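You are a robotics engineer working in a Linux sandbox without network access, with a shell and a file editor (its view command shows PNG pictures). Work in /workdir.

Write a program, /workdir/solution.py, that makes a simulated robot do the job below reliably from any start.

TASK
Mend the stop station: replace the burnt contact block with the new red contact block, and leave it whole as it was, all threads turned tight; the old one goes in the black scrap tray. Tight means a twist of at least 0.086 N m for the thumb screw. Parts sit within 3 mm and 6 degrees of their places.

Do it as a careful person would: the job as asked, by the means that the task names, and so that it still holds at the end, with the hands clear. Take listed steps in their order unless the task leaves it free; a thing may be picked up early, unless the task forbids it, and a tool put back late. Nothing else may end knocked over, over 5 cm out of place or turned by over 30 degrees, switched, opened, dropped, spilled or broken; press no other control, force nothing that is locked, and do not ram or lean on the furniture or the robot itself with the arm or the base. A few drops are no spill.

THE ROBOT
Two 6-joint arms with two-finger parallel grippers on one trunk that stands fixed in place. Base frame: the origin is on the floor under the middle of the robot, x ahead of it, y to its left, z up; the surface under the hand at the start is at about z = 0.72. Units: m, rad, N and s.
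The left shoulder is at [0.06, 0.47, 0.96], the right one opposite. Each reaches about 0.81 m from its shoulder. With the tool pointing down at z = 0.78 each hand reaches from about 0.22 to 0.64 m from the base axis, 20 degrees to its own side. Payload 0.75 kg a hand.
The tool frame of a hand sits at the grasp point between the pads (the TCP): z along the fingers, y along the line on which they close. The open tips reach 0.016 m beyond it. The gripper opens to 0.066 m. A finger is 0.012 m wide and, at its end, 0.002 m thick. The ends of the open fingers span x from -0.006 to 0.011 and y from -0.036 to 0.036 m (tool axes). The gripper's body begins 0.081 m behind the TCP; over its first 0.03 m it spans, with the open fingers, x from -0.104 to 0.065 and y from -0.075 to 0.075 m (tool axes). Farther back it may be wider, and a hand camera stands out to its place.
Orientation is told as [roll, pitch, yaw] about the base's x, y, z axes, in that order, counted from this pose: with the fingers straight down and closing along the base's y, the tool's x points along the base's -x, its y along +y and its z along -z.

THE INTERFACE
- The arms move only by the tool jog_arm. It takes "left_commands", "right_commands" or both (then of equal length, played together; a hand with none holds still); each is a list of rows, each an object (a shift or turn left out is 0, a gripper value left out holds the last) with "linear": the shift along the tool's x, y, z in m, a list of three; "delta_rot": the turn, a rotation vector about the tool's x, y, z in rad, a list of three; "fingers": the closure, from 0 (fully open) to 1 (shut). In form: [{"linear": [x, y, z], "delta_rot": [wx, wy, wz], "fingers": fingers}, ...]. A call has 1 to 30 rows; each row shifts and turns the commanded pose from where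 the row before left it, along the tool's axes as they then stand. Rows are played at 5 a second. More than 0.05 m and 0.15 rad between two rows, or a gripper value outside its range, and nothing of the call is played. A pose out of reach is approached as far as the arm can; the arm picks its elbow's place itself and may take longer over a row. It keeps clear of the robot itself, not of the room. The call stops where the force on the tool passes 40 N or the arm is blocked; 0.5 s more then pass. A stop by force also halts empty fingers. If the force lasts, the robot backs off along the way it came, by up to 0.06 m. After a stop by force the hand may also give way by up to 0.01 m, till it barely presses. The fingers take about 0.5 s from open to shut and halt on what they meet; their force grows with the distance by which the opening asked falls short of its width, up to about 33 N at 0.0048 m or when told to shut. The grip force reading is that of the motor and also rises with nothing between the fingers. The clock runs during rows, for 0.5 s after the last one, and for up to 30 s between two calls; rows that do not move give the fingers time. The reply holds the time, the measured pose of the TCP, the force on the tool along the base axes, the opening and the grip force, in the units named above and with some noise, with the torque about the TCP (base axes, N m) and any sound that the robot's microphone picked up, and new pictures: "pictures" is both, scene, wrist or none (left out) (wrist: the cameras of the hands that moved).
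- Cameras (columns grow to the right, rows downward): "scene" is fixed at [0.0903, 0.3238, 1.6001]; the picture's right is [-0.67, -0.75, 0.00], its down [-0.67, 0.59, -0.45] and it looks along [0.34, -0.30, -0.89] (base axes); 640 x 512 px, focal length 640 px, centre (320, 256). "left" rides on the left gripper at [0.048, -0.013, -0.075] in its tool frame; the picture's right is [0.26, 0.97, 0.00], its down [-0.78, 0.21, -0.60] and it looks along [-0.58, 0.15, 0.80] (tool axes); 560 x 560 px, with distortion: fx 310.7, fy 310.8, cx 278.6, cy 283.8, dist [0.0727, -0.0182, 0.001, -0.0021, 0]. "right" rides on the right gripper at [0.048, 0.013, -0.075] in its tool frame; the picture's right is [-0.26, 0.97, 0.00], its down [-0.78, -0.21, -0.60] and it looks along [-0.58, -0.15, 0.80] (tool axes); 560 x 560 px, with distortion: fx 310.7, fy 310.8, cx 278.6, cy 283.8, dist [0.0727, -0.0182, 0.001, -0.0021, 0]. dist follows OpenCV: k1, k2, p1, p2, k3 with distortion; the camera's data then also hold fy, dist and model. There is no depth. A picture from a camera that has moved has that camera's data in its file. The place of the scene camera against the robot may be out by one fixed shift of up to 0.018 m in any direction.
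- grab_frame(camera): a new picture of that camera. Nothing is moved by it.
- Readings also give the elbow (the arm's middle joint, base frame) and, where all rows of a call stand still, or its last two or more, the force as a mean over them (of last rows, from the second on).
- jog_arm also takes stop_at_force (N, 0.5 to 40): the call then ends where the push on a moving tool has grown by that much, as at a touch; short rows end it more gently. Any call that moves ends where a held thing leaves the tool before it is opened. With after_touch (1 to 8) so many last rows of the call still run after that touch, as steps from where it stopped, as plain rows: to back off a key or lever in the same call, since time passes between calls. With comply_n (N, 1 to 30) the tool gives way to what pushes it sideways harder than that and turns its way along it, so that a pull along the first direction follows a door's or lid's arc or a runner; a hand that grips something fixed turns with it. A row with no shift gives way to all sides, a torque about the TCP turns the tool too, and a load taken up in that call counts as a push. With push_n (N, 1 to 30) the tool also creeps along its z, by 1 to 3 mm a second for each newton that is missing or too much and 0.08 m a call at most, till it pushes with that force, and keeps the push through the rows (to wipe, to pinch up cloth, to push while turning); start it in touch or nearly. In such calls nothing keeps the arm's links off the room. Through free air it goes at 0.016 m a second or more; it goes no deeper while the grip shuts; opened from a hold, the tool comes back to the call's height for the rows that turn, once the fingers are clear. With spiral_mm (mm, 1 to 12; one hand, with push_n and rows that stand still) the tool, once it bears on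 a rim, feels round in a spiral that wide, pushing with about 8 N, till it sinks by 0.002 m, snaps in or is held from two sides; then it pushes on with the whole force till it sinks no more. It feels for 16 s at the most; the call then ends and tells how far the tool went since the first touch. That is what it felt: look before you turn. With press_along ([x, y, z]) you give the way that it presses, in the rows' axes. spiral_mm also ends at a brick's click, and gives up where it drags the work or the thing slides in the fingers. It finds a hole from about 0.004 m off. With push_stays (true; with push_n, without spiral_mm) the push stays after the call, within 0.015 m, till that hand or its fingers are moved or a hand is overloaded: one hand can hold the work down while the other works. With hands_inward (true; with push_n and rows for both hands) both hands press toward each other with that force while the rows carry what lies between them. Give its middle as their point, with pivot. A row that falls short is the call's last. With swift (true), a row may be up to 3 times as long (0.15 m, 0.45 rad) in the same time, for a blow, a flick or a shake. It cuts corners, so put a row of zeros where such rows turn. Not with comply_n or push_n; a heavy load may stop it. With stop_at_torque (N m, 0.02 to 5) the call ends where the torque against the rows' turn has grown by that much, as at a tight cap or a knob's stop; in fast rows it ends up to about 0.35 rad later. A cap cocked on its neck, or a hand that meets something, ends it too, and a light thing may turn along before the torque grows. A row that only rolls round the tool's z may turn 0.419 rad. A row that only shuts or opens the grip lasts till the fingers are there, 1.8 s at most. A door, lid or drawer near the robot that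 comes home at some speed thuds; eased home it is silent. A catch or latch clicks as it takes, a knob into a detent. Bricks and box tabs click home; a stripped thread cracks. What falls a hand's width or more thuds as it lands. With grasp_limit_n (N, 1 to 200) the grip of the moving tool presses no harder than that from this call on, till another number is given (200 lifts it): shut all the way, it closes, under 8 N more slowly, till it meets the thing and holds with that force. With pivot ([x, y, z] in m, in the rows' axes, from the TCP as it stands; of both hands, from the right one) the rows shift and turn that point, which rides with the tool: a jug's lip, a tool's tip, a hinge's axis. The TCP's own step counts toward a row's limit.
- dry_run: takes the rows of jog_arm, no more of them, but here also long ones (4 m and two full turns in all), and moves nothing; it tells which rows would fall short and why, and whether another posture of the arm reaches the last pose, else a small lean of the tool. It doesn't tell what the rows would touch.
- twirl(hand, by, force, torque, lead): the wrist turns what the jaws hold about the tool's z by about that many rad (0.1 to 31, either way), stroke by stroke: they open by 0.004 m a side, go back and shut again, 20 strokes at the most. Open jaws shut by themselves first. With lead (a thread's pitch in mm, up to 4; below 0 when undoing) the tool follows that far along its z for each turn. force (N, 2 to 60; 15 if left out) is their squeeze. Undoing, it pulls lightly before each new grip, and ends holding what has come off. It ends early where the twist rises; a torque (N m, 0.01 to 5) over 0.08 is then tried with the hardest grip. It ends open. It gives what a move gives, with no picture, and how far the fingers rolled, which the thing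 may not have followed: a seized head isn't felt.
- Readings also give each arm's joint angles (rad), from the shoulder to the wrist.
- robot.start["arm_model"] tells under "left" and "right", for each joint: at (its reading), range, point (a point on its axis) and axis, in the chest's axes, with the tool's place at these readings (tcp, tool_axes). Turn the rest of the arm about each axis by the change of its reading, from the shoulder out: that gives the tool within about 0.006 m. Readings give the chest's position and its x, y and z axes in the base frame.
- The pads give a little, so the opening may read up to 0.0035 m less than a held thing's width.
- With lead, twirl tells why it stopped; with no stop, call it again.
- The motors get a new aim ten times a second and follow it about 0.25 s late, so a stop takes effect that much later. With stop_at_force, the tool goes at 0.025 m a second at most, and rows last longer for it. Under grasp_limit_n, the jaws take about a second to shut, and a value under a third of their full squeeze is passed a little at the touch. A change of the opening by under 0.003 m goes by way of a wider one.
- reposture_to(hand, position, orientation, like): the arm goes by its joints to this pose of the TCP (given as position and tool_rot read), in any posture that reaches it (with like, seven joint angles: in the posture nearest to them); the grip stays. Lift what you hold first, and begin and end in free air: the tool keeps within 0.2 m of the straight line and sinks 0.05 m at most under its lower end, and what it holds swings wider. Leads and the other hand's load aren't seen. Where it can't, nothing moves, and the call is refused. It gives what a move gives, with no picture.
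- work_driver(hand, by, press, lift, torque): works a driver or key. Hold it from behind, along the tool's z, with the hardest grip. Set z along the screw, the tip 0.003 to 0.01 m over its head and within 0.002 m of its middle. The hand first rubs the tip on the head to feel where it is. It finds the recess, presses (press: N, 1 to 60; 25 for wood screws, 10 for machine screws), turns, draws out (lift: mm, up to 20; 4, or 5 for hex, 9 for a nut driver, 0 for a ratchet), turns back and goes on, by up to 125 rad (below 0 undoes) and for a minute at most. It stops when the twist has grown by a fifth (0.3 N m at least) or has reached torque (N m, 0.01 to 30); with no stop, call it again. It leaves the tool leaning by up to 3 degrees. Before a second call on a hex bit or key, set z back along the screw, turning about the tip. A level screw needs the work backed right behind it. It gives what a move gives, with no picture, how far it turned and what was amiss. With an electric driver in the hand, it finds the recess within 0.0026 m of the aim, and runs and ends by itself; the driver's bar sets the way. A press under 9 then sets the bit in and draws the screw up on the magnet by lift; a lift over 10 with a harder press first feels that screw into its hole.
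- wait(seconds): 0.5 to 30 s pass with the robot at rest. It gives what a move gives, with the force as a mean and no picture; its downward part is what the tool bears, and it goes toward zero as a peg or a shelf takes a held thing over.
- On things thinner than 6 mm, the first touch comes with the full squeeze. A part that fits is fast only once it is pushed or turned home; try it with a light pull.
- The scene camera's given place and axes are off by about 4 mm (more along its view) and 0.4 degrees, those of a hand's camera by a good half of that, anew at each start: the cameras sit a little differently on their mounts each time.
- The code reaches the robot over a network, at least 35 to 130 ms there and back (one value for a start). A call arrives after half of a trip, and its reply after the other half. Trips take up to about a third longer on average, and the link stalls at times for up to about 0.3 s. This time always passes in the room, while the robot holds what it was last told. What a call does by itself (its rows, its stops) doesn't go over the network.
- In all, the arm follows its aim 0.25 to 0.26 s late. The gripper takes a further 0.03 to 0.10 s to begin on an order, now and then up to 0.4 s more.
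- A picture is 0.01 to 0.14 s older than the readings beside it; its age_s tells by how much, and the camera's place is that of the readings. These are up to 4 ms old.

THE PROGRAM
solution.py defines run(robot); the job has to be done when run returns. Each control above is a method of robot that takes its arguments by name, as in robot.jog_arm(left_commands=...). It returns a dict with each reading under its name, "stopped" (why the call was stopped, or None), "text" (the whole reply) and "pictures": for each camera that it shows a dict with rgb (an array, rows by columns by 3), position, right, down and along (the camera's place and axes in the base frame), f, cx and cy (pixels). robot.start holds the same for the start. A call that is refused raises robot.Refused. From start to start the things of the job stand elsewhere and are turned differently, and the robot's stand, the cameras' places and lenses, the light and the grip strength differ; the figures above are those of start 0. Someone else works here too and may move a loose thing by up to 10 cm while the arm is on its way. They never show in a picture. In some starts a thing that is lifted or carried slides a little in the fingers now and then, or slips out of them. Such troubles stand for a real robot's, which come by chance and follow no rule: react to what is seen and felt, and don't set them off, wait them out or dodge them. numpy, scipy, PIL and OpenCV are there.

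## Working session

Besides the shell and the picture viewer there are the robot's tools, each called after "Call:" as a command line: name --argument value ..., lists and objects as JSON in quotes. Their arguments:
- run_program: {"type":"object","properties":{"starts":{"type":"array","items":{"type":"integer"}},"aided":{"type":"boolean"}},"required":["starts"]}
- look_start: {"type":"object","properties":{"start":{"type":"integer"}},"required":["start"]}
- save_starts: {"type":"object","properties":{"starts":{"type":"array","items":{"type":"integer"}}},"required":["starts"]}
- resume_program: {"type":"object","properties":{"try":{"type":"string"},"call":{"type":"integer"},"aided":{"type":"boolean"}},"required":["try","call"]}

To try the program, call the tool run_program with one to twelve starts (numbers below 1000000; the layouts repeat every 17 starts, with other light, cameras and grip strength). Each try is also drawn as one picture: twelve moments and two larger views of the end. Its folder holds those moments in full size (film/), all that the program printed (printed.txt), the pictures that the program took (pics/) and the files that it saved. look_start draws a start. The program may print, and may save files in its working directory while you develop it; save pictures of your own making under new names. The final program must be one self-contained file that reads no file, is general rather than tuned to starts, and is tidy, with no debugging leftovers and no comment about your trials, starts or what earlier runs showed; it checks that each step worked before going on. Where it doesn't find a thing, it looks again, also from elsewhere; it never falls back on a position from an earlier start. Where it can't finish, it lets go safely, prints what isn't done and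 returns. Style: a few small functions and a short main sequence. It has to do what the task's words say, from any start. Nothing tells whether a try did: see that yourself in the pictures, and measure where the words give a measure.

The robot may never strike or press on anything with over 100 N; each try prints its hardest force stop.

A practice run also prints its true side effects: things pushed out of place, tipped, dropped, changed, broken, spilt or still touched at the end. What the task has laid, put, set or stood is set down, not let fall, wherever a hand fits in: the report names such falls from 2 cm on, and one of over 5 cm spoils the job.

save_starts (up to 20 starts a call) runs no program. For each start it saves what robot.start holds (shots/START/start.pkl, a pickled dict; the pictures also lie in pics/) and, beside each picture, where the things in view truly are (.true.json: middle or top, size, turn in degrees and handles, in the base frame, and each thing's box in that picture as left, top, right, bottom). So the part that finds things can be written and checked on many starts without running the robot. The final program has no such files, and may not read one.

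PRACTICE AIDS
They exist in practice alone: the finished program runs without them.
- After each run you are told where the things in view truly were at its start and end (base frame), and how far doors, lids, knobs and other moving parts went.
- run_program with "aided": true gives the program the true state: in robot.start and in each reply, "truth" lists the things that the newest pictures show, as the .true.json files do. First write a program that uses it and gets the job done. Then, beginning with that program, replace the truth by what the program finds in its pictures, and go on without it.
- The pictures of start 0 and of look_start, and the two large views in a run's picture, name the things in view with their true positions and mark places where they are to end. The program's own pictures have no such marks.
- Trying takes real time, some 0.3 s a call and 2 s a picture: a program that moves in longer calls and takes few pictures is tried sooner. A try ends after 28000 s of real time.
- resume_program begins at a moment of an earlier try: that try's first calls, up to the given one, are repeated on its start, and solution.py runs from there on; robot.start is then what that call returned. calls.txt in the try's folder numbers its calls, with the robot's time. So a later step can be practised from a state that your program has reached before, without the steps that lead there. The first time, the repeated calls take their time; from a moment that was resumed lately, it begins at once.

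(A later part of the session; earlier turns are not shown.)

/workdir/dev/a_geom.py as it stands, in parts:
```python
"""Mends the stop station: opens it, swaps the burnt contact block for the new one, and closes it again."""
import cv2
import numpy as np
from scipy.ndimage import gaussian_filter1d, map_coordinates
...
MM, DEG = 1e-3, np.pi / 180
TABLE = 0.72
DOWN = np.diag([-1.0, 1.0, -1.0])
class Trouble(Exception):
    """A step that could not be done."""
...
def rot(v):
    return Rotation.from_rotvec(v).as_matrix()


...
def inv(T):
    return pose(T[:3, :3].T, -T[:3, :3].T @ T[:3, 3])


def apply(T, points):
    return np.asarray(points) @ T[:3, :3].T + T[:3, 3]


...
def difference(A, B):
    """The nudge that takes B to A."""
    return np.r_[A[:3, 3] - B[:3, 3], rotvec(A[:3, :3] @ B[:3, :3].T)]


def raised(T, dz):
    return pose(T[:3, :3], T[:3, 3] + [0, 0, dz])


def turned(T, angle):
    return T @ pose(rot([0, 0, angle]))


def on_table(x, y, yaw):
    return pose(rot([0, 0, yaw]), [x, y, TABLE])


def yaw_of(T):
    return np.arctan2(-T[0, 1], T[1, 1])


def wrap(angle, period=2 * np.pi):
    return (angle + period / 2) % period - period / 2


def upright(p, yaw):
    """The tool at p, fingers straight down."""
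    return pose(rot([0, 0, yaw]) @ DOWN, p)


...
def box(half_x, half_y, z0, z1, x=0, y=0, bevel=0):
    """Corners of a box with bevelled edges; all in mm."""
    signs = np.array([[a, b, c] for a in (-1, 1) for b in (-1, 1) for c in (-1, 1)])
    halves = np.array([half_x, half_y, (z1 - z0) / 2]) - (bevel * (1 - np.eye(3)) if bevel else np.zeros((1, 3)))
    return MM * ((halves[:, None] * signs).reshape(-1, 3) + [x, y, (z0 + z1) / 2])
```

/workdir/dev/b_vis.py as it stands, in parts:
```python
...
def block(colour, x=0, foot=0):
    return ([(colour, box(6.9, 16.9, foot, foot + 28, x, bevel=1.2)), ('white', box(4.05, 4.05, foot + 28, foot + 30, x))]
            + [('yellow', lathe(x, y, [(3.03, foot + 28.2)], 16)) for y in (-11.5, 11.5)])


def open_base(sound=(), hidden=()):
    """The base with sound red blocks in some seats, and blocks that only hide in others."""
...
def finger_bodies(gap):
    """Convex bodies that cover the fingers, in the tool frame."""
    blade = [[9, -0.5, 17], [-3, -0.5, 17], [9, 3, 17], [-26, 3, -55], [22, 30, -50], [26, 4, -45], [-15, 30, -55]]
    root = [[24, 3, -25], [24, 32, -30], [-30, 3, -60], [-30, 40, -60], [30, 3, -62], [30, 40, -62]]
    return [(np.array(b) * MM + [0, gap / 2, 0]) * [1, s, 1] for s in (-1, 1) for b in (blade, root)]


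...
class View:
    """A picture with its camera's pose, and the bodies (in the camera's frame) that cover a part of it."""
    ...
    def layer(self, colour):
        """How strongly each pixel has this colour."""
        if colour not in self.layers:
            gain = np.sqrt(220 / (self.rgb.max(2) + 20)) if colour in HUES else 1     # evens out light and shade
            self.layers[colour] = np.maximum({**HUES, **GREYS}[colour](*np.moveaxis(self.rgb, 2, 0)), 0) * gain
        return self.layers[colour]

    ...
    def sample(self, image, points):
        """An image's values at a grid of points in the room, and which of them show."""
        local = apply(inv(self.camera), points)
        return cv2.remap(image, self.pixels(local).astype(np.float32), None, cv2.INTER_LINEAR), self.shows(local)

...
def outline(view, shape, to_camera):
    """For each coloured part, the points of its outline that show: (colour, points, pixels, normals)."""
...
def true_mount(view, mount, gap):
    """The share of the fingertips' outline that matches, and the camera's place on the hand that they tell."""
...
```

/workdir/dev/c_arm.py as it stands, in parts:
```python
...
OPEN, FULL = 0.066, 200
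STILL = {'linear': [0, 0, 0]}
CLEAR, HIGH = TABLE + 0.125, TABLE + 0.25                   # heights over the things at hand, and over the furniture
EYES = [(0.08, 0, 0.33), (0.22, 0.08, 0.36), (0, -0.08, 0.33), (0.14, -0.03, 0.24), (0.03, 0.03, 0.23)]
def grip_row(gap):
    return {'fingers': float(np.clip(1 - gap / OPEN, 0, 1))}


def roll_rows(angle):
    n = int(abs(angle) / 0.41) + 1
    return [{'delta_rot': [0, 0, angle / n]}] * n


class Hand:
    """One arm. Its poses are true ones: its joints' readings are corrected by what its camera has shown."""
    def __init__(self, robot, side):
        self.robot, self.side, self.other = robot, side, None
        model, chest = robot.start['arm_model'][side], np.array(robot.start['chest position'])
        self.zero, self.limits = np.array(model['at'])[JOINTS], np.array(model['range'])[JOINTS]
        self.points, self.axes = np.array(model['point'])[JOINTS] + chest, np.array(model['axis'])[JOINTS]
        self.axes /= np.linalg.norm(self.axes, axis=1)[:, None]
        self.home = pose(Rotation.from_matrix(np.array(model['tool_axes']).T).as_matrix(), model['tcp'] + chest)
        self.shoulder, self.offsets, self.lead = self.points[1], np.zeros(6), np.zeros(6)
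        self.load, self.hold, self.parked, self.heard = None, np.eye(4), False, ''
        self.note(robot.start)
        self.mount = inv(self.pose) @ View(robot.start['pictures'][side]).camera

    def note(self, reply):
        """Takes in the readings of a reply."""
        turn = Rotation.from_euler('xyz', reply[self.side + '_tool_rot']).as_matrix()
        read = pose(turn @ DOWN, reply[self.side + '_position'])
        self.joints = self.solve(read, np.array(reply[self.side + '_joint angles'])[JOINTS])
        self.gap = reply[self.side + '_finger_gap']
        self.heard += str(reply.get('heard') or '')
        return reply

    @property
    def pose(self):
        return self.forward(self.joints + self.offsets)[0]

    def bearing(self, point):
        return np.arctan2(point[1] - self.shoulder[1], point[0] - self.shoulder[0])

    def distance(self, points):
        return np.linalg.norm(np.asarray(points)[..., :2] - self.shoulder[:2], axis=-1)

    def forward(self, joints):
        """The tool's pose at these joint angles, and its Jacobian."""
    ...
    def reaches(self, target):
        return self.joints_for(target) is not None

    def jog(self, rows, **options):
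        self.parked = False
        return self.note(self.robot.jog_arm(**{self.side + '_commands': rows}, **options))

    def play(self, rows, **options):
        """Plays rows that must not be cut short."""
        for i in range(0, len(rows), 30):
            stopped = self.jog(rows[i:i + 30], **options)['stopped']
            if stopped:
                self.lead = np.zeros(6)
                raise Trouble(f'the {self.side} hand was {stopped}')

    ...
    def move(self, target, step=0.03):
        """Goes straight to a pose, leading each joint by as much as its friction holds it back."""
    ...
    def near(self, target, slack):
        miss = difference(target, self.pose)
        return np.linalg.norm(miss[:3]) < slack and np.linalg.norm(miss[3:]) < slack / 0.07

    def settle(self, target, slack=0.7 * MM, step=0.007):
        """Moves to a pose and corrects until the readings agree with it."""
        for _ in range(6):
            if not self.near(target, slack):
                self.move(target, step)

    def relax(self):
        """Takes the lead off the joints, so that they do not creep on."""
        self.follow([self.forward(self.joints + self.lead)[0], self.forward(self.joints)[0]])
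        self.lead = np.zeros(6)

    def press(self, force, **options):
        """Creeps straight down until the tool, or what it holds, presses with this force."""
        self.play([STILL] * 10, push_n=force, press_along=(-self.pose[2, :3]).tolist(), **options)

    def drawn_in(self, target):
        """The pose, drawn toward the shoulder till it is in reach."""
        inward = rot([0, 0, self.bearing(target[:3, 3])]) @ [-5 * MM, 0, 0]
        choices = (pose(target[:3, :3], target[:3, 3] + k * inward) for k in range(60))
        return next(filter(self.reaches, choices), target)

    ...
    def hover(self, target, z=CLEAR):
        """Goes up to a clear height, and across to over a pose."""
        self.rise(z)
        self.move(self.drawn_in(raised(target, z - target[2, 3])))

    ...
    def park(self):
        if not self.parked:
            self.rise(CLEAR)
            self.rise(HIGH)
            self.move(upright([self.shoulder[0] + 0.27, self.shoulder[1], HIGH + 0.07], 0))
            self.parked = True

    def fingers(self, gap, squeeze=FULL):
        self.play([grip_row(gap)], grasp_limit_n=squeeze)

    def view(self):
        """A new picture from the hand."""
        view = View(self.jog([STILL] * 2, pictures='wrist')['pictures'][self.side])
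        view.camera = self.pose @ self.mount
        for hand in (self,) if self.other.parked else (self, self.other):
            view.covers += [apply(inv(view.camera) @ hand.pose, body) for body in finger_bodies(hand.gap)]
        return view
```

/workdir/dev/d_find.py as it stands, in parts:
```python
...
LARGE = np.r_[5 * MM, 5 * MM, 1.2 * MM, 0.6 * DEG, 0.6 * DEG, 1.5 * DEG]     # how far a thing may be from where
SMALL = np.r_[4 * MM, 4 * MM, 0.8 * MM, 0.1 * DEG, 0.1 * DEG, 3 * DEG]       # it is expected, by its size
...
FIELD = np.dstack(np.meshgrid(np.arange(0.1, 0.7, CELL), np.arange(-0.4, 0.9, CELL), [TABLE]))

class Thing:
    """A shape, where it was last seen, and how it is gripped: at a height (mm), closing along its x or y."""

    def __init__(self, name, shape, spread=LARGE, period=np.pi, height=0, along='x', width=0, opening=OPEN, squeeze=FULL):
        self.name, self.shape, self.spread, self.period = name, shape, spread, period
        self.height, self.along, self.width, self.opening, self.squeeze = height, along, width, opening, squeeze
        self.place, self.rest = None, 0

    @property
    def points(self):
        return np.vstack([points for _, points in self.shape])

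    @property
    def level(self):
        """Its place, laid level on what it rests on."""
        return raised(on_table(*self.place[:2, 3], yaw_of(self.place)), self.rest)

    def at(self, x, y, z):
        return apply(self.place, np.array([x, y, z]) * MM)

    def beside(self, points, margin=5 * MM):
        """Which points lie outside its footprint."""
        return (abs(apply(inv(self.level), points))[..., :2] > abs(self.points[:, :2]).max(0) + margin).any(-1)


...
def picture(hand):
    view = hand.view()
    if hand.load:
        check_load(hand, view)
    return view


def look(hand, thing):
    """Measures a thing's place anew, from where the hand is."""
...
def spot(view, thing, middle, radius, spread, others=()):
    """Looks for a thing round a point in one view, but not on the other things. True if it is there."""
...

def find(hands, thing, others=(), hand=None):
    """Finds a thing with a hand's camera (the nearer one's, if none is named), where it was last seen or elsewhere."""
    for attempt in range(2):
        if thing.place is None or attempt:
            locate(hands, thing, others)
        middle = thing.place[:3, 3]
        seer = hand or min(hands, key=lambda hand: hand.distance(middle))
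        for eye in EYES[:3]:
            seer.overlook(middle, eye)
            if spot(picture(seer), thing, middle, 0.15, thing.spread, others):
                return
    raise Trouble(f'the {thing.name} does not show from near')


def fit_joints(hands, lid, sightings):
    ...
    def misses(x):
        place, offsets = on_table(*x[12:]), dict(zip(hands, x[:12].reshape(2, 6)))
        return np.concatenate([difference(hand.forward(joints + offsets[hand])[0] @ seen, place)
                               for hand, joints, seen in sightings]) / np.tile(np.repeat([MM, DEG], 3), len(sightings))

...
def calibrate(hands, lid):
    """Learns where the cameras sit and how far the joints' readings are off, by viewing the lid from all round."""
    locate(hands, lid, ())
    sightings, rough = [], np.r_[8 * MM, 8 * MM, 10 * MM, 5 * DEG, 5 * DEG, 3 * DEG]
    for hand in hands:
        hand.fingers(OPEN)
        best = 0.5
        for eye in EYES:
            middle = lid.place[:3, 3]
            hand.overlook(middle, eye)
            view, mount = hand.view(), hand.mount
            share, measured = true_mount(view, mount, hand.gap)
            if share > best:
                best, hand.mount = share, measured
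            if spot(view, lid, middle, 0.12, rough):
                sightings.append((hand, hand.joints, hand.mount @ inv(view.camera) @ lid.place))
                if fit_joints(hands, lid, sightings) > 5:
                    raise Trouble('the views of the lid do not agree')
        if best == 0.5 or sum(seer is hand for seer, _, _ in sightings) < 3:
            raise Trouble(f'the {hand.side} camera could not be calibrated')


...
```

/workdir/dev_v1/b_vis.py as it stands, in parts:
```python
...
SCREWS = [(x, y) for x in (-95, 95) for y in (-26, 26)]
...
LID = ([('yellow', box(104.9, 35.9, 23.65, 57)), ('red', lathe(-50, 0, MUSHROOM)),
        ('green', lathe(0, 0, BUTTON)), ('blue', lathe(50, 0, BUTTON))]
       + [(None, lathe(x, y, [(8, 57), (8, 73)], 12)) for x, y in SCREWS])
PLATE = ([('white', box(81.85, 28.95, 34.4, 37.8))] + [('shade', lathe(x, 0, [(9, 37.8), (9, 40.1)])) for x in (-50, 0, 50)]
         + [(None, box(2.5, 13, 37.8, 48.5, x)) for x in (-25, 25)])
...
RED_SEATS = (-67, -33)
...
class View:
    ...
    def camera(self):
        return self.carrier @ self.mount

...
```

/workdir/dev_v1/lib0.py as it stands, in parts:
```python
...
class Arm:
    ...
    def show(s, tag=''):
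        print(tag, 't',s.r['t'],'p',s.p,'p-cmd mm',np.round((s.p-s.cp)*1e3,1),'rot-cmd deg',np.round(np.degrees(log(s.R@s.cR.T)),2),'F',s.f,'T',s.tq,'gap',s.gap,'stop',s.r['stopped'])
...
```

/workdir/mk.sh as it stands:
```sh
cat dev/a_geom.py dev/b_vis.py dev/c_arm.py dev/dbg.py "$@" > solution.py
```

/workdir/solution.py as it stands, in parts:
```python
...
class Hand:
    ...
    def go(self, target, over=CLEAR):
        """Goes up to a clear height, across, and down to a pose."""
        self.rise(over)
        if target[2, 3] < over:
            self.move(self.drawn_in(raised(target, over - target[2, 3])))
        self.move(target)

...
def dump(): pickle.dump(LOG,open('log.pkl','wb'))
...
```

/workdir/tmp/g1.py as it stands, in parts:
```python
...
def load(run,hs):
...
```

View /workdir/tmp/m.png

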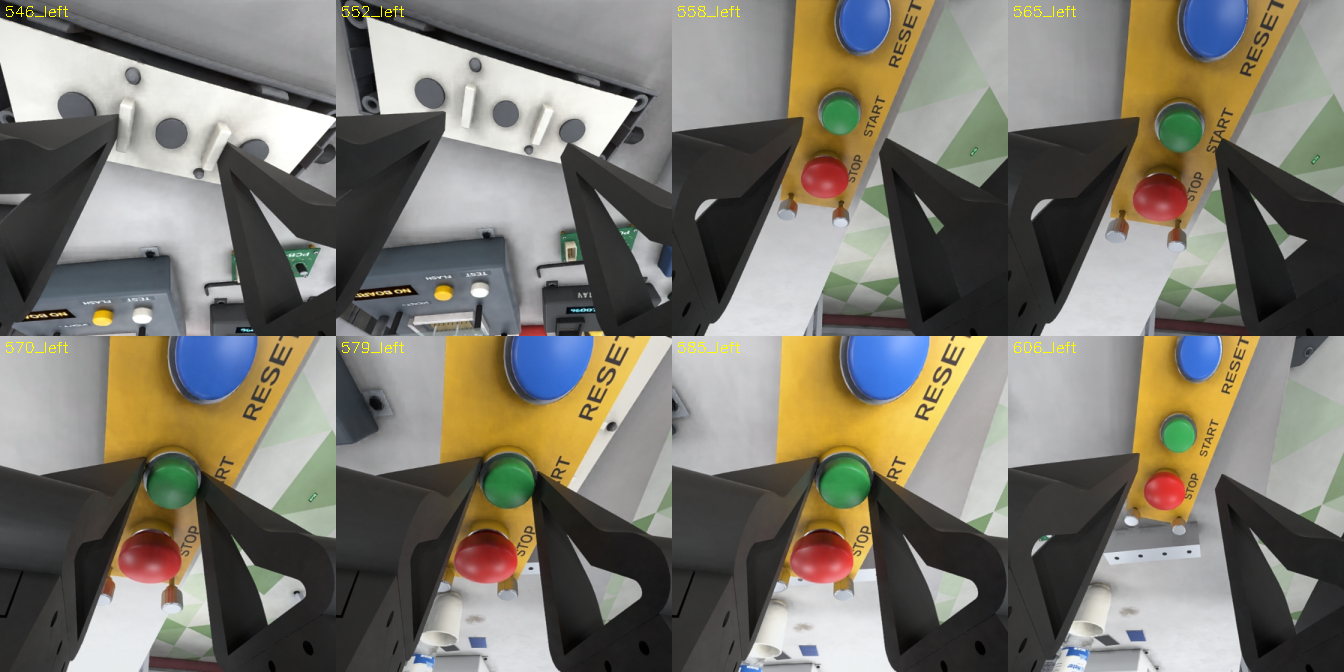

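```bash
cd /workdir; python3 - <<'E'
s=open('dev/d_find.py').read()
s=s.replace("hand.forward(joints + offsets[hand])[0] @ seen, place)","hand.forward(joints + offsets[hand])[0] @ hand.mount @ seen, place)")
s=s.replace("hand.mount @ inv(view.camera) @ lid.place))","inv(view.camera) @ lid.place))")
s=s.replace("""            view, mount = hand.view(), hand.mount
            share, measured = true_mount(view, mount, hand.gap)
            if share > best:
                best, hand.mount = share, measured
""","""            view = hand.view()
            share, mount = true_mount(view, hand.mount, hand.gap)
            if share > best:
                best, hand.mount = share, mount
""")
s=s.replace("        self.place, self.rest = None, 0\n","        self.place, self.rest, self.sure = None, 0, False\n")
s=s.replace("""            if spot(picture(seer), thing, middle, 0.15, thing.spread, others):
                return
""","""            if spot(picture(seer), thing, middle, 0.15, thing.spread, others):
                thing.sure = True
                return
""")
s=s.replace('''def find(hands, thing, others=(), hand=None):
    """Finds a thing with a hand's camera (the nearer one's, if none is named), where it was last seen or elsewhere."""''','''def find(hands, thing, others):
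    """Finds a thing with the nearer hand's camera, where it was last seen or else anywhere on the table."""''')
s=s.replace("seer = hand or min(","seer = min(")
open('dev/d_find.py','w').write(s)
s=open('dev/c_arm.py').read()
s=s.replace("self.load, self.hold, self.parked, self.heard = None, np.eye(4), False, ''","self.load, self.hold, self.state, self.heard = None, np.eye(4), 'busy', ''")
s=s.replace("        self.parked = False\n","        self.state = 'busy'\n")
s=s.replace("        if not self.parked:\n","        if self.state == 'busy':\n")
s=s.replace("            self.parked = True\n","            self.state = 'parked'\n")
s=s.replace("if self.other.parked else","if self.other.state == 'parked' else")
s=s.replace('''across to over a pose."""
        self.rise(z)''','''across to over a pose."""
        self.other.park()
        self.rise(z)''')
open('dev/c_arm.py','w').write(s)
E
cat > dev/e_hand.py <<'E'


# ---------------------------------------------------------------- handling things

CARRY = 0.075                       # height of a carried thing's underside over the table
HEAD_TOP, HEAD_GRIP, HEAD_OPEN = 72, 79, 0.025
PITCH, TRAVEL, STROKE = 0.8, 5, 5.2
TWIST = 0.1                         # the twist, N m, at which a screw counts as tight


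def approach(hand, thing, local, heights):
    """Brings the tool, or its load, down by steps (mm) to a pose in a thing's frame, measuring the thing at each."""
    for height in heights:
        target = raised(thing.place @ local, height * MM) @ inv(hand.hold)
        hand.settle(hand.drawn_in(target) if height > 15 else target, (0.6 + height / 25) * MM, (6 + height / 3) * MM)
        if height == 0:
            hand.relax()
        view = look(hand, thing)
    return view


def handiest(hand, groups, tool_for, station):
    """From the first group with a choice in reach, the one that keeps the gripper's broad side nearest the station."""
    def cost(choice):
        tool = tool_for(choice)
        roll = wrap(yaw_of(tool) - hand.bearing(tool[:3, 3]))
        return np.linalg.norm((apply(tool, [-0.1, 0, 0]) - station.place[:3, 3])[:2]) + 0.04 * abs(roll)

    for group in groups:
        choices = [choice for choice in group if hand.reaches(raised(tool_for(choice), 0.015))]
        if choices:
            return min(choices, key=cost)
    return None


def grip_on(hand, thing, station):
    """The tool's pose in a thing's frame at which the hand can grip it, leaning as little as it may; or None."""
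    groups = ([upright([0, 0, thing.height * MM], yaw) @ pose(rot([0, sign * lean * DEG, 0])) @ pose(p=[-3 * MM, 0, 0])
               for yaw in thing.yaws for sign in (1, -1)] for lean in thing.leans)
    return handiest(hand, groups, lambda grip: thing.place @ grip, station)


def landing(hand, thing, hold, place, station):
    """The pose in which the hand can set a thing down on a place, tipping it as little as it may; or None."""
    groups = ([turned(place, flip) @ pose(rot([sign * lean * DEG, 0, 0]))
               for flip in np.arange(0, 6, thing.period) for sign in (1, -1)] for lean in thing.leans)
    return handiest(hand, groups, lambda choice: choice @ inv(hold), station)


def grasp(hand, thing, grip, guide):
    """Shuts the fingers on a thing, steering by a guide: the thing itself, or what it sits in."""
    if grip is None:
        raise Trouble(f'the {thing.name} is out of reach')
    inside = inv(guide.place) @ thing.place
    hand.hover(thing.place @ grip)
    hand.fingers(thing.opening)
    approach(hand, guide, inside @ grip, (45, 20, 0))
    thing.place = guide.place @ inside
    hand.fingers(0, thing.squeeze)
    if abs(hand.gap - thing.width) > 3 * MM:
        raise Trouble(f'the fingers missed the {thing.name}')


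def carry_height(hand):
    """The height of the tool at which its load clears the things on the table."""
    return hand.pose[2, 3] + TABLE + CARRY - apply(hand.pose @ hand.hold, hand.load.points)[:, 2].min()


def lift(hand, thing):
    hand.load, hand.hold = thing, inv(hand.pose) @ thing.place
    hand.rise(hand.pose[2, 3] + 0.015, 0.003)
    hand.rise(carry_height(hand), 0.012)
    picture(hand)


def carry(hand, place):
    hand.hover(place @ inv(hand.hold), carry_height(hand))


def release(hand, rest):
    """Opens the fingers and draws them up; the load then rests with its frame this high over the table."""
    thing = hand.load
    thing.place, thing.rest = hand.pose @ hand.hold, rest
    hand.load, hand.hold = None, np.eye(4)
    hand.fingers(thing.opening)
    hand.rise(hand.pose[2, 3] + 0.035, 0.007)


def set_down(hand, place, floor=0):
    """Lowers the load until a floor (so high over the table) bears it, and lets go."""
    thing = hand.load
    if place is None:
        raise Trouble(f'the place for the {thing.name} is out of reach')
    place = raised(place, TABLE + floor - apply(place, thing.points)[:, 2].min())
    carry(hand, place)
    hand.move(raised(place, 0.012) @ inv(hand.hold), 0.012)
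    hand.press(2)
    if (hand.pose @ hand.hold)[2, 3] > place[2, 3] + 7 * MM:
        raise Trouble(f'the {thing.name} met something on its way down')
    release(hand, floor - thing.points[:, 2].min())


def push_home(hand, base, seat, mouth):
    """Steps the load down into a seat, which begins to guide it at the height of its mouth (mm), and lets go."""
    thing = hand.load
    hand.settle(raised(base.place @ seat, (mouth + 4) * MM) @ inv(hand.hold), 0.5 * MM, 0.004)
    for height in np.arange(mouth + 2.5, -1, -1.5) * MM:
        hand.move(raised(base.place @ seat, height) @ inv(hand.hold), 0.001)
        if difference(hand.pose @ hand.hold, base.place @ seat)[2] > height + 5.5 * MM:
            raise Trouble(f'the {thing.name} jams on its way in')
    hand.press(5)
    picture(hand)
    miss = difference(hand.pose @ hand.hold, base.place @ seat)
    if abs(miss[2]) > 2.5 * MM or np.linalg.norm(miss[3:5]) > 3 * DEG:
        raise Trouble(f'the {thing.name} does not sit in its place')
    release(hand, seat[2, 3])


def hold_down(hand, base):
    """Presses the base to the table with shut fingers on its blue block, leaning in to leave the other hand room."""
    across = wrap(hand.bearing(base.at(50, 0, 0)) - yaw_of(base.place) - np.pi)
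    tools = [pose(rot([0, 0, np.pi + k * across]) @ rot([0, -45 * DEG, 0]) @ DOWN, np.array([51, -10, 32]) * MM)
             @ pose(p=np.array([-7.5, 0, -16.4]) * MM) for k in (0.3, 0.6, 1)]
    local = next((tool for tool in tools if hand.reaches(raised(base.place @ tool, 0.01))), tools[-1])
    hand.other.park()
    hand.rise(HIGH)
    hand.move(hand.drawn_in(raised(base.place @ local, 0.16)))
    approach(hand, base, local, (70,))
    hand.fingers(0)
    approach(hand, base, local, (25, 7))
    hand.press(8, push_stays=True)
    hand.state = 'pressing'


def screw_rise(hand, lid, screw):
    """How far (mm) a screw's head stands over the lid: the height at which its far rim shows against the yellow."""
    inward = np.arctan2(-screw[1] / 26, -screw[0] / 95)
    tools = [upright(np.r_[screw, 105] * MM, inward + turn * DEG) @ pose(p=[0.012, 0, 0]) for turn in (0, 35, -35)]
    local = next((tool for tool in tools if hand.reaches(hand.drawn_in(lid.place @ tool))), tools[0])
    hand.hover(lid.place @ local)
    hand.fingers(OPEN)
    hand.settle(hand.drawn_in(lid.place @ local), 3 * MM, 0.02)
    view = look(hand, lid)
    away = np.array(screw) * MM - apply(inv(lid.place), view.camera[:3, 3])[:2]
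    a, rises = np.meshgrid(np.arctan2(away[1], away[0]) + np.linspace(-0.8, 0.8, 21), np.arange(-3, 15, 0.25))
    inner, outer = (view.sample(view.layer('yellow'), apply(lid.place, MM * np.dstack(
        [screw[0] + r * np.cos(a), screw[1] + r * np.sin(a), HEAD_TOP + rises])))[0] for r in (7.4, 8.6))
    return rises[(outer - inner).mean(1).argmax(), 0]


def over_screw(hand, lid, screw, height, way):
    """The tool over a screw, its wrist wound up for a stroke (way 1 tightens, -1 undoes)."""
    point = lid.at(*screw, height)
    return upright(point, hand.bearing(point) + way * STROKE / 2)


def reach_screw(hand, lid, screw, way):
    hand.hover(over_screw(hand, lid, screw, HEAD_GRIP, way))
    hand.fingers(HEAD_OPEN)
    hand.settle(over_screw(hand, lid, screw, HEAD_GRIP + 22, way), 1.5 * MM, 0.02)


def stroke(hand, lid, screw, rise, way, squeeze, **stop):
    """Grips a screw's head, turns it, lets go and winds the wrist back. Gives the angle that it turned."""
    look(hand, lid)
    target = upright(lid.at(*screw, HEAD_GRIP + rise), yaw_of(hand.pose))
    if not hand.near(target, 1.2 * MM):
        hand.settle(target)
        hand.relax()
    before = hand.joints[5]
    stopped = hand.jog([grip_row(0)] + roll_rows(way * STROKE) + [STILL], grasp_limit_n=squeeze, **stop)['stopped']
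    if stopped:
        hand.lead = np.zeros(6)
    if not 0.012 < hand.gap < 0.018 or (stopped and 'torque' not in stopped):
        raise Trouble('the fingers lost the screw')
    angle = abs(hand.joints[5] - before)
    hand.play([grip_row(HEAD_OPEN)] + roll_rows(-way * (angle if stopped else STROKE)))
    return angle
E
cat > dev/f_job.py <<'E'


# ---------------------------------------------------------------- the job

STANDS = [(0, (0.3, 0.5)), (0, (0.3, 0.3)), (0, (0.42, 0.25)), (0, (0.32, 0.05)), (1, (0.34, 0.0))]


class Job:
    """The hands, the things, and the steps; each step can be begun again after a trouble."""

    def __init__(self, robot):
        self.hands = self.left, self.right = Hand(robot, 'left'), Hand(robot, 'right')
        self.left.other, self.right.other = self.right, self.left
        blocks = dict(spread=SMALL, height=29, width=0.013, opening=0.023, leans=(0, 10, 20, 25, 30))
        self.lid = Thing('lid', LID, period=2 * np.pi, height=75, yaws=(0,), width=0.03, opening=0.045)
        self.plate = Thing('plate', PLATE, height=56, width=0.055, squeeze=18)
        self.new, self.burnt = Thing('new block', block('red'), **blocks), Thing('burnt block', BURNT, **blocks)
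        self.base, self.tray = Thing('base', BOSSES + PLATE, period=2 * np.pi), Thing('tray', TRAY, SMALL)
        self.station, self.on_table = self.lid, [self.lid]
        self.home = self.free = self.seat = None

    def refresh(self, thing):
        """Looks for a thing, unless its place is known."""
        if not thing.sure:
            find(self.hands, thing, [other for other in self.on_table if other is not thing])

    def find_things(self):
        for thing in (self.new, self.tray):
            self.refresh(thing)
            self.on_table += [thing] * (thing not in self.on_table)

    def calibrate(self):
        calibrate(self.hands, self.lid)
        self.home, self.lid.sure = self.lid.place, True

    def survey(self):
        self.refresh(self.lid)
        self.free = survey([(self.hands[k], point, EYES[0]) for k, point in STANDS], self.lid)

    def free_places(self, thing, yaws, margin):
        """The places for a thing, and the room at each, with a margin round the other things of the job."""
        others = [other for other in self.on_table if other is not thing]
        return free_places(self.free & np.all([other.beside(FIELD, margin) for other in others], 0), thing, yaws)

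    def overreach(self, places):
        """By how much the station, at these places (x, y, yaw), lies beyond what the hands reach."""
        def at(x, y):
            spun = (x + 1j * y) * MM * np.exp(1j * places[:, 2])
            return places[:, :2] + np.c_[spun.real, spun.imag]

        screws = [np.minimum(*(hand.distance(at(*screw)) for hand in self.hands)) - 0.592 for screw in SCREWS]
        return np.max(screws + [self.right.distance(at(50, 0)) - 0.705, self.left.distance(at(0, 0)) - 0.585], 0)

    def slide_station(self, place):
        """Slides the shut station over the table by the collar of its middle button."""
        hand, lid = self.left, self.lid
        grasp(hand, lid, grip_on(hand, lid, lid), lid)
        hold = inv(hand.pose) @ lid.place
        hand.move(raised(lid.place, 3 * MM) @ inv(hold), 0.002)
        hand.settle(raised(place, 3 * MM) @ inv(hold), 2 * MM, 0.006)
        hand.move(place @ inv(hold), 0.002)
        hand.load, hand.hold = lid, hold
        release(hand, 0)
        look(hand, lid)

    def draw_station_near(self):
        self.refresh(self.lid)
        now = np.r_[self.lid.place[:2, 3], yaw_of(self.lid.place)]
        if self.overreach(now[None])[0] > 0:
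            self.survey()
            places, room = self.free_places(self.lid, now[2] + np.array([0, -8, 8]) * DEG, 0.015)
            cost = np.linalg.norm((places - now) * [1, 1, 0.1], axis=1) + 2 * np.maximum(0.012 - room, 0)
            self.slide_station(cheapest(places, cost, (room > 4 * MM) & (self.overreach(places) < -0.01), 'station'))

    def slide_station_back(self):
        self.refresh(self.lid)
        moved = difference(self.lid.place, self.home)
        if np.linalg.norm(moved[:2]) > 0.02 or abs(moved[5]) > 10 * DEG:
            self.slide_station(self.home)

    def screw_hand(self, screw):
        self.refresh(self.lid)
        left, right = (hand.distance(self.lid.at(*screw, 0)) for hand in self.hands)
        return self.left if left < max(0.57, right) else self.right

    def undo(self, screw):
        hand, lid = self.screw_hand(screw), self.lid
        rise = np.clip(screw_rise(hand, lid, screw) - 1, 0, TRAVEL)
        reach_screw(hand, lid, screw, -1)
        for k in range(9):
            angle = stroke(hand, lid, screw, rise, -1, 18 if k else FULL)
            rise = min(rise + PITCH * angle / (2 * np.pi), TRAVEL)
        if screw_rise(hand, lid, screw) < 0.6 * TRAVEL:
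            raise Trouble('the screw has not come up')

    def tighten(self, screw):
        hand, lid = self.screw_hand(screw), self.lid
        rise, stops = np.clip(screw_rise(hand, lid, screw), 0, TRAVEL), 0
        reach_screw(hand, lid, screw, 1)
        for _ in range(13):
            angle = stroke(hand, lid, screw, rise, 1, 30, stop_at_torque=TWIST)
            rise = max(rise - PITCH * angle / (2 * np.pi), 0)
            if stops and angle < 1.5:
                break
            stops = angle < STROKE - 0.2
        else:
            raise Trouble('the screw does not get tight')
        if screw_rise(hand, lid, screw) > 0.4 * TRAVEL:
            raise Trouble('the screw has not gone down')

    def take(self, thing):
        """Gets the lid or the plate into the left hand."""
        if self.left.load is not thing:
            self.refresh(thing)
            grasp(self.left, thing, grip_on(self.left, thing, self.station), thing)
            if thing is self.station:
                self.base.place, self.base.sure, self.station = thing.level, True, self.base
                self.on_table.append(self.base)
            lift(self.left, thing)

    def lay_aside(self, thing):
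        """Takes the lid or the plate off, and lays it on a free place near the left arm."""
        now = np.r_[self.station.place[:2, 3], yaw_of(self.station.place)]
        if thing.place is None:
            thing.place, thing.sure = self.base.level, True
        self.take(thing)
        places, room = self.free_places(thing, now[2] + np.arange(-45, 91, 15) * DEG, 0.022)
        cost = np.linalg.norm((places - now) * [1, 1, 0.08], axis=1) + 12 * np.maximum(0.02 - room, 0)
        handy = (abs(self.left.distance(places) - 0.38) < 0.14) & (self.right.distance(places) > 0.76)
        place = cheapest(places, cost, handy & (room > 4 * MM), thing.name)
        set_down(self.left, landing(self.left, thing, self.left.hold, place, self.station))
        self.on_table += [thing] * (thing not in self.on_table)
        look(self.left, thing)

    def find_burnt_seat(self):
        """Tells the two red seats apart: only the sound block has a white plunger."""
        hand, base = self.left, self.base
        base.shape = open_base(hidden=RED_SEATS)
        self.refresh(base)
        local = upright([-0.04, 0, 0.1], np.pi / 2)
        hand.hover(base.place @ local)
        hand.fingers(OPEN)
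        view = approach(hand, base, local, (10,))
        plungers = [apply(base.place, box(2, 2, 34, 34, x)) for x in RED_SEATS]
        white = view.sample(view.layer('white'), np.array(plungers))[0].mean(1)
        if white.min() > 0.6 * white.max():
            raise Trouble('the burnt block cannot be told from the sound one')
        burnt, sound = np.array(RED_SEATS)[white.argsort()]
        self.seat, self.sound = pose(p=np.array([burnt, 0, SEAT_FLOOR]) * MM), sound
        base.shape = open_base([sound], [burnt])

    def pull_burnt(self):
        hand, base, burnt = self.left, self.base, self.burnt
        if burnt.place is not None:
            return
        self.refresh(base)
        hold_down(self.right, base)
        seated = Thing(burnt.name, BURNT, height=29, width=burnt.width, opening=burnt.opening)
        seated.place = base.place @ self.seat
        grasp(hand, seated, grip_on(hand, seated, base), base)
        start, hand.heard = hand.pose, ''
        hand.move(raised(start, 0.013), 0.002)
        if 'pop' not in hand.heard:
            hand.move(start, 0.002)
            raise Trouble('the burnt block does not come out')
        burnt.place, base.shape = hand.pose @ inv(start) @ seated.place, open_base([self.sound])
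        self.right.state = 'busy'
        lift(hand, burnt)

    def meeting_place(self, thing):
        """A free place for a block that one hand reaches upright, and the other by leaning along the block."""
        places, room = self.free_places(thing, [hand.bearing((0.35, 0)) + np.pi / 2 for hand in self.hands], 8 * MM)
        by_left = places[:, 2] == places[0, 2]
        left, right = (hand.distance(places) for hand in self.hands)
        leaning, straight = np.where(by_left, [left, right], [right, left])
        cost = 8 * np.maximum(0.028 - room, 0) + np.maximum(left, 0.56) + 0.5 * np.maximum(right, 0.56)
        return cheapest(places, cost, (leaning < 0.645) & (straight < 0.575) & (room > 8 * MM), thing.name)

    def fetch(self, hand, thing):
        """Gets a block into a hand; if it can't reach the block, the other hand stands it where both can."""
        other = hand.other
        if thing not in (hand.load, other.load):
            self.refresh(thing)
            if grip_on(hand, thing, self.station) is None:
                grasp(other, thing, grip_on(other, thing, self.station), thing)
                lift(other, thing)
        if other.load is thing:
            set_down(other, landing(other, thing, other.hold, self.meeting_place(thing), self.station))
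            look(other, thing)
        if hand.load is not thing:
            grasp(hand, thing, grip_on(hand, thing, self.station), thing)
            lift(hand, thing)

    def in_tray(self, hand):
        return on_table(*self.tray.place[:2, 3], hand.bearing(self.tray.place[:3, 3]) + np.pi / 2)

    def scrap_burnt(self):
        burnt, tray = self.burnt, self.tray
        self.refresh(tray)
        hand = self.left if self.left.distance(tray.place[:3, 3]) < 0.69 else self.right
        self.fetch(hand, burnt)
        carry(hand, landing(hand, burnt, hand.hold, self.in_tray(hand), self.station))
        look(hand, tray)
        set_down(hand, landing(hand, burnt, hand.hold, self.in_tray(hand), self.station), 4 * MM)
        hand.view()

    def fit_new(self):
        hand, base, new = self.left, self.base, self.new
        self.refresh(base)
        self.fetch(hand, new)
        seat = handiest(hand, [[self.seat, turned(self.seat, np.pi)]], lambda seat: base.place @ seat @ inv(hand.hold), base)
        carry(hand, base.place @ seat)
        approach(hand, base, seat, (45, 19, 11))
        hand.heard = ''
        push_home(hand, base, seat, SEAT_RIM - SEAT_FLOOR)
        base.shape = open_base(RED_SEATS)
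        look(hand, base)
        if 'snap' not in hand.heard:
            raise Trouble('the new block did not snap in')
        self.on_table.remove(new)

    def fit_plate(self):
        hand, base = self.left, self.base
        self.refresh(base)
        self.take(self.plate)
        carry(hand, base.place)
        approach(hand, base, np.eye(4), (45, 28, 13))
        push_home(hand, base, np.eye(4), 7.5)
        base.shape = BOSSES + PLATE
        look(hand, base)
        self.on_table.remove(self.plate)

    def fit_lid(self):
        hand, base = self.left, self.base
        self.refresh(base)
        self.take(self.lid)
        aside = pose(p=[0, 0.088, 0])
        carry(hand, base.place @ aside)
        approach(hand, base, aside, (52,))
        carry(hand, base.place)
        push_home(hand, base, np.eye(4), 11)
        look(hand, self.lid)
        self.station = self.lid
        self.on_table.remove(base)

    def back_off(self):
        """After a trouble: lets go of what is not being carried, and rises clear."""
        for hand in self.hands:
            if hand.state != 'parked':
                hand.jog([STILL] * 5)
                if hand.load and abs(hand.gap - hand.load.width) > 4 * MM:
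                    release(hand, -hand.load.points[:, 2].min())
                if not hand.load and hand.gap > 2 * MM:
                    hand.fingers(min(hand.gap + 0.01, OPEN))
                hand.rise(hand.pose[2, 3] + 0.02, 0.005)
                hand.rise(carry_height(hand) if hand.load else CLEAR)
        for thing in (self.lid, self.plate, self.base, self.new, self.burnt, self.tray):
            thing.sure = False

    def insist(self, step, *args):
        """Does a step, trying again after a trouble. False if it can't be done."""
        for attempt in range(5):
            try:
                if attempt:
                    self.back_off()
                step(*args)
                return True
            except Trouble as trouble:
                print('Trouble:', trouble)
        return False

    def leave(self):
        """Sets down what the hands still hold, and takes them clear."""
        self.back_off()
        for hand in self.hands:
            hand.park()


def cheapest(places, cost, allowed, name):
    if not allowed.any():
        raise Trouble(f'there is no free place for the {name}')
    return on_table(*places[allowed][cost[allowed].argmin()])


def run(robot):
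    job = Job(robot)
    steps = [('find the station', job.calibrate),
             ('find the new block and the tray', job.find_things),
             ('draw the station into reach', job.draw_station_near),
             *(('undo a screw', job.undo, screw) for screw in SCREWS),
             ('find room on the table', job.survey),
             ('take the lid off', job.lay_aside, job.lid),
             ('take the plate off', job.lay_aside, job.plate),
             ('find the burnt block', job.find_burnt_seat),
             ('pull the burnt block', job.pull_burnt),
             ('put the burnt block in the tray', job.scrap_burnt),
             ('fit the new block', job.fit_new),
             ('put the plate back', job.fit_plate),
             ('put the lid back', job.fit_lid),
             *(('tighten a screw', job.tighten, screw) for screw in SCREWS),
             ('slide the station back', job.slide_station_back)]
    while steps and job.insist(*steps[0][1:]):
        steps.pop(0)
    job.insist(job.leave)
    print('Not done: ' + '; '.join(step[0] for step in steps) if steps else 'Done.')
E
python3 - <<'E'
s=open('/workdir/dev/d_find.py').read()
a=s.index('class Thing:'); b=s.index('    @property\n    def points')
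s=s[:a]+'''@dataclass(eq=False)
class Thing:
    """A shape, how it is gripped, and where it was last seen."""
    name: str
    shape: list
    spread: np.ndarray
    period: float = np.pi                       # the turn after which it looks the same
    height: float = 0                           # of the tool over its frame when gripped, mm
    yaws: tuple = (np.pi / 2, -np.pi / 2)
    leans: tuple = (0,)
    width: float = 0
    opening: float = OPEN
    squeeze: float = FULL
    place: np.ndarray = None
    rest: float = 0                             # the height of its frame over the table when at rest
    sure: bool = False

'''+s[b:]
open('/workdir/dev/d_find.py','w').write(s)
s=open('/workdir/dev/f_job.py').read()
s=s.replace("Thing('lid', LID, period","Thing('lid', LID, LARGE, period").replace("Thing('plate', PLATE, height","Thing('plate', PLATE, LARGE, height").replace("Thing('base', BOSSES + PLATE, period","Thing('base', BOSSES + PLATE, LARGE, period").replace("Thing(burnt.name, BURNT, height","Thing(burnt.name, BURNT, SMALL, height")
open('/workdir/dev/f_job.py','w').write(s)
s=open('/workdir/dev/a_geom.py').read()
s=s.replace("import cv2\n","from dataclasses import dataclass\n\nimport cv2\n",1)
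open('/workdir/dev/a_geom.py','w').write(s)
E
```

```text
(no output)
```

```bash
cd /workdir; cat > dev/dbg.py <<'E'


import pickle, time, copy, traceback
np.set_printoptions(precision=3, suppress=True, linewidth=220)
LOG=[]; FITS=[]; STATES=[]; NOW={'t':0,'step':'','truth':{}}; OUT=open('log.txt','w'); T0=time.time()
def say(*a): print('%6.1f'%NOW['t'],*a,file=OUT,flush=True)
def mmdeg(d): return np.round(np.array(d)*[1e3,1e3,1e3,57.3,57.3,57.3],1)
_note=Hand.note
def _n(self,reply):
    r=_note(self,reply); NOW['t']=reply['t']; self.reply=reply
    if reply.get('heard') or reply.get('stopped'): say('    !',self.side,reply.get('heard') or '',(reply.get('stopped') or '')[:110])
    return r
Hand.note=_n
_view=Hand.view
def _v(self):
    v=_view(self); r=self.reply; pic=dict(r['pictures'][self.side]); pic['rgb']=cv2.imencode('.jpg',pic['rgb'],[1,95])[1].tobytes(); v.k=len(LOG)
    LOG.append(dict(side=self.side,pic=pic,camera=v.camera.copy(),covers=v.covers,mount=self.mount.copy(),gap=self.gap,t=r['t'],truth=r.get('truth'),tag=NOW['step'],joints=self.joints,offsets=self.offsets))
    NOW['truth']={t['name']:t for t in r.get('truth') or []}
    return v
Hand.view=_v
TRUE={'lid':'stop station lid','new block':'red contact block','burnt block':'burnt contact block','tray':'black scrap tray','base':'stop station base'}
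def tr(name):
    t=NOW['truth'].get(TRUE.get(name)) or next((t for n,t in NOW['truth'].items() if name in n),None)
    return '' if not t else 'true %s %s tilt %s'%(t.get('centre'),t.get('yaw'),t.get('tilt'))
_refit=refit
def refit(view,shape,place,spread):
    s,p=_refit(view,shape,place,spread); NOW['fit']=(s,mmdeg(difference(p,place))); FITS.append((getattr(view,'k',-1),shape,place,p,s,spread,len(view.covers))); return s,p
_look=look
def look(hand,thing):
    NOW['fit']=(-1,0); old=thing.place
    try: return _look(hand,thing)
    finally: say('  look',len(LOG)-1,hand.side[0],thing.name,'%.2f'%NOW['fit'][0],mmdeg(difference(thing.place,old)),'at',np.round(thing.place[:3,3],3),'%.0f'%np.degrees(yaw_of(thing.place)),tr(thing.name))
_check=check_load
def check_load(hand,view):
    NOW['fit']=(-1,0); load=hand.load
    try: return _check(hand,view)
    finally: say('  held',len(LOG)-1,hand.side[0],load.name,'%.2f'%NOW['fit'][0],NOW['fit'][1],'gap %.1f'%(hand.gap*1e3),tr(load.name))
_spot=spot
def spot(view,thing,*a):
    ok=_spot(view,thing,*a); say('  spot',getattr(view,'k','scene'),thing.name,ok,'' if not ok else (np.round(thing.place[:3,3],3),round(np.degrees(yaw_of(thing.place)))),tr(thing.name)); return ok
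def traced(f,fmt):
    def g(*a,**k):
        r=f(*a,**k); say('  '+f.__name__,fmt(r,*a)); return r
    return g
fit_joints=traced(fit_joints,lambda r,hands,*a:'%.1f %s %s'%(r,np.round(np.degrees(hands[0].offsets),1),np.round(np.degrees(hands[1].offsets),1)))
true_mount=traced(true_mount,lambda r,v,m,g:'%.2f %s'%(r[0],np.round((r[1]-m)[:3,3]*1e3,1)))
screw_rise=traced(screw_rise,lambda r,*a:'%s view %d'%(r,len(LOG)-1))
stroke=traced(stroke,lambda r,h,*a:'%.2f Tz %s'%(r,h.reply[h.side+'_wrist_torque'][2]))
cheapest=traced(cheapest,lambda r,p,c,a,n:'%s %s %.0f cost %.3f of %d'%(n,np.round(r[:2,3],3),np.degrees(yaw_of(r)),c[a].min(),a.sum()))
grasp=traced(grasp,lambda r,h,t,g,*a:'%s %s gap %.1f off %s lean %.0f'%(h.side,t.name,h.gap*1e3,mmdeg(difference(inv(t.place)@h.pose,g)),np.degrees(np.arccos(-g[2,2]))))
_press=Hand.press
def _p(self,f,**k):
    a=self.pose; _press(self,f,**k); say('  press',self.side,f,mmdeg(difference(self.pose,a)),self.reply[self.side+'_ft_force'],'z %.1f'%(((self.pose@self.hold)[2,3]-TABLE)*1e3))
Hand.press=_p
_move=Hand.move
def _m(self,target,step=.03):
    _move(self,target,step)
    if step<.0025: say('    move',mmdeg(difference(self.pose,target)),self.reply[self.side+'_ft_force'])
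Hand.move=_m
_init=Trouble.__init__
def _t(self,*a): _init(self,*a); say('TROUBLE',*a)
Trouble.__init__=_t
_insist=Job.insist
RESUME=None
def snapshot(job):
    d={k:v for k,v in vars(job).items() if k not in('hands','left','right')}
    things={k:dict(vars(v)) for k,v in d.items() if isinstance(v,Thing) and k!='station'}
    name=lambda t: next((k for k in things if d[k] is t),None)
    return copy.deepcopy(dict(things=things,station=name(job.station),on_table=[name(t) for t in job.on_table],rest={k:v for k,v in d.items() if not isinstance(v,Thing) and k!='on_table'},
        hands=[dict(offsets=h.offsets,mount=h.mount,hold=h.hold,state=h.state,lead=h.lead,load=name(h.load)) for h in job.hands]))
def restore(job,s,reply):
    for k,v in s['things'].items(): vars(getattr(job,k)).update(v)
    vars(job).update(s['rest']); job.station=getattr(job,s['station']); job.on_table=[getattr(job,k) for k in s['on_table']]
    for h,v in zip(job.hands,s['hands']): vars(h).update(v); h.load=v['load'] and getattr(job,v['load']); h.note(reply)
def _i(self,step,*args):
    k=NOW['k']=NOW.get('k',-1)+1
    if RESUME:
        if k<RESUME[1]: return True
        if k==RESUME[1]: restore(self,dict(pickle.load(open(f'/workdir/runs/{RESUME[0]}/log.pkl','rb'))['states'])[k],NOW['resumed'])
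    NOW['step']=step.__name__; say('STEP',k,step.__name__,[getattr(a,'name',a) for a in args],'real %.0f cpu %.0f'%(time.time()-T0,time.process_time())); STATES.append((k,snapshot(self)))
    return _insist(self,step,*args)
Job.insist=_i
_run=run
def run(robot):
    if RESUME: NOW['resumed']=robot.start; robot.start=pickle.load(open(f'/workdir/runs/{RESUME[0]}/log.pkl','rb'))['start']
    try: _run(robot)
    except Exception: say(traceback.format_exc()); print(traceback.format_exc()[-600:])
    finally: say('END real %.0f cpu %.0f'%(time.time()-T0,time.process_time())); pickle.dump(dict(views=LOG,fits=FITS,states=STATES,start=robot.start),open('log.pkl','wb'))
E
cat > mk.sh <<'E'
cat dev/a_geom.py dev/b_vis.py dev/c_arm.py dev/d_find.py dev/e_hand.py dev/f_job.py "$@" > solution.py
E
cat > dev/geo.py <<'E'
import pickle,sys,time
for f in('a_geom','b_vis','c_arm','d_find','e_hand','f_job'): exec(open(f'/workdir/dev/{f}.py').read())
np.set_printoptions(precision=4, suppress=True, linewidth=220)
def draw(v,shape,place,sc=2,im=None,col=(255,0,255)):
    if im is None: im=bgr(v,sc)
    for c,p,px,n in outline(v,shape,inv(v.camera)@place):
        for q in px: cv2.circle(im,tuple(np.round((q+.5)*sc-.5).astype(int)),1 if sc>1 else 0,col,-1)
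    return im
def tile(ims,n,out):
    h=max(i.shape[0] for i in ims); w=max(i.shape[1] for i in ims); ims=[cv2.copyMakeBorder(i,0,h-i.shape[0],0,w-i.shape[1],0) for i in ims]
    while len(ims)%n: ims.append(ims[0]*0)
    cv2.imwrite(out,np.vstack([np.hstack(ims[i:i+n]) for i in range(0,len(ims),n)]))
def load(run): return pickle.load(open(f'/workdir/runs/{run}/log.pkl','rb'))
def mkview(l):
    pic=dict(l['pic'])
    if isinstance(pic['rgb'],bytes): pic['rgb']=cv2.imdecode(np.frombuffer(pic['rgb'],np.uint8),1)
    v=View(pic); v.tag,v.side,v.truth,v.t=l['tag'],l['side'],{t['name']:t for t in l['truth'] or []},l['t']; v.info=l
    if 'camera' in l: v.camera,v.covers=l['camera'],list(l['covers'])
    elif l['side']!='scene': v.camera=l['carrier']@l['mount']; v.gap=l['gap']; v.covers=[apply(inv(l['mount']),b) for b in finger_bodies(v.gap)]
    return v
def logs(run):
    d=load(run); return [mkview(l) for l in (d['views'] if isinstance(d,dict) else d)]
def bgr(v,sc=1): return cv2.resize(v.rgb[...,::-1].astype(np.uint8),None,fx=sc,fy=sc,interpolation=cv2.INTER_AREA if sc<1 else cv2.INTER_CUBIC)
def tplace(t): c=t.get('centre') or t.get('top'); return on_table(c[0],c[1],t['yaw']*DEG)
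E
cat > dev/show.py <<'E'
# show.py run scale ncols view... : views with their fits drawn
exec(open('/workdir/dev/geo.py').read())
d=load(sys.argv[1]); sc=float(sys.argv[2]); ims=[]
for k in map(int,sys.argv[4:]):
    v=mkview(d['views'][k]); im=bgr(v,sc); all_covers=v.covers; txt='%d %s'%(k,v.tag)
    for j,shape,p0,p,s,spread,n in d['fits']:
        if j==k%len(d['views']): v.covers=all_covers[:n]; draw(v,shape,p,sc,im); txt+=' %.2f'%s
    cv2.putText(im,txt,(4,16),0,.5,(0,255,255),1); ims.append(im)
tile(ims,int(sys.argv[3]),'/workdir/tmp/m.png')
E
sh mk.sh dev/dbg.py; python3 -m pyflakes solution.py 2>/dev/null | head; python3 -c "import runpy; runpy.run_path('solution.py')"; rm -f log.txt; wc -l solution.py
```

```text
1288 solution.py
```

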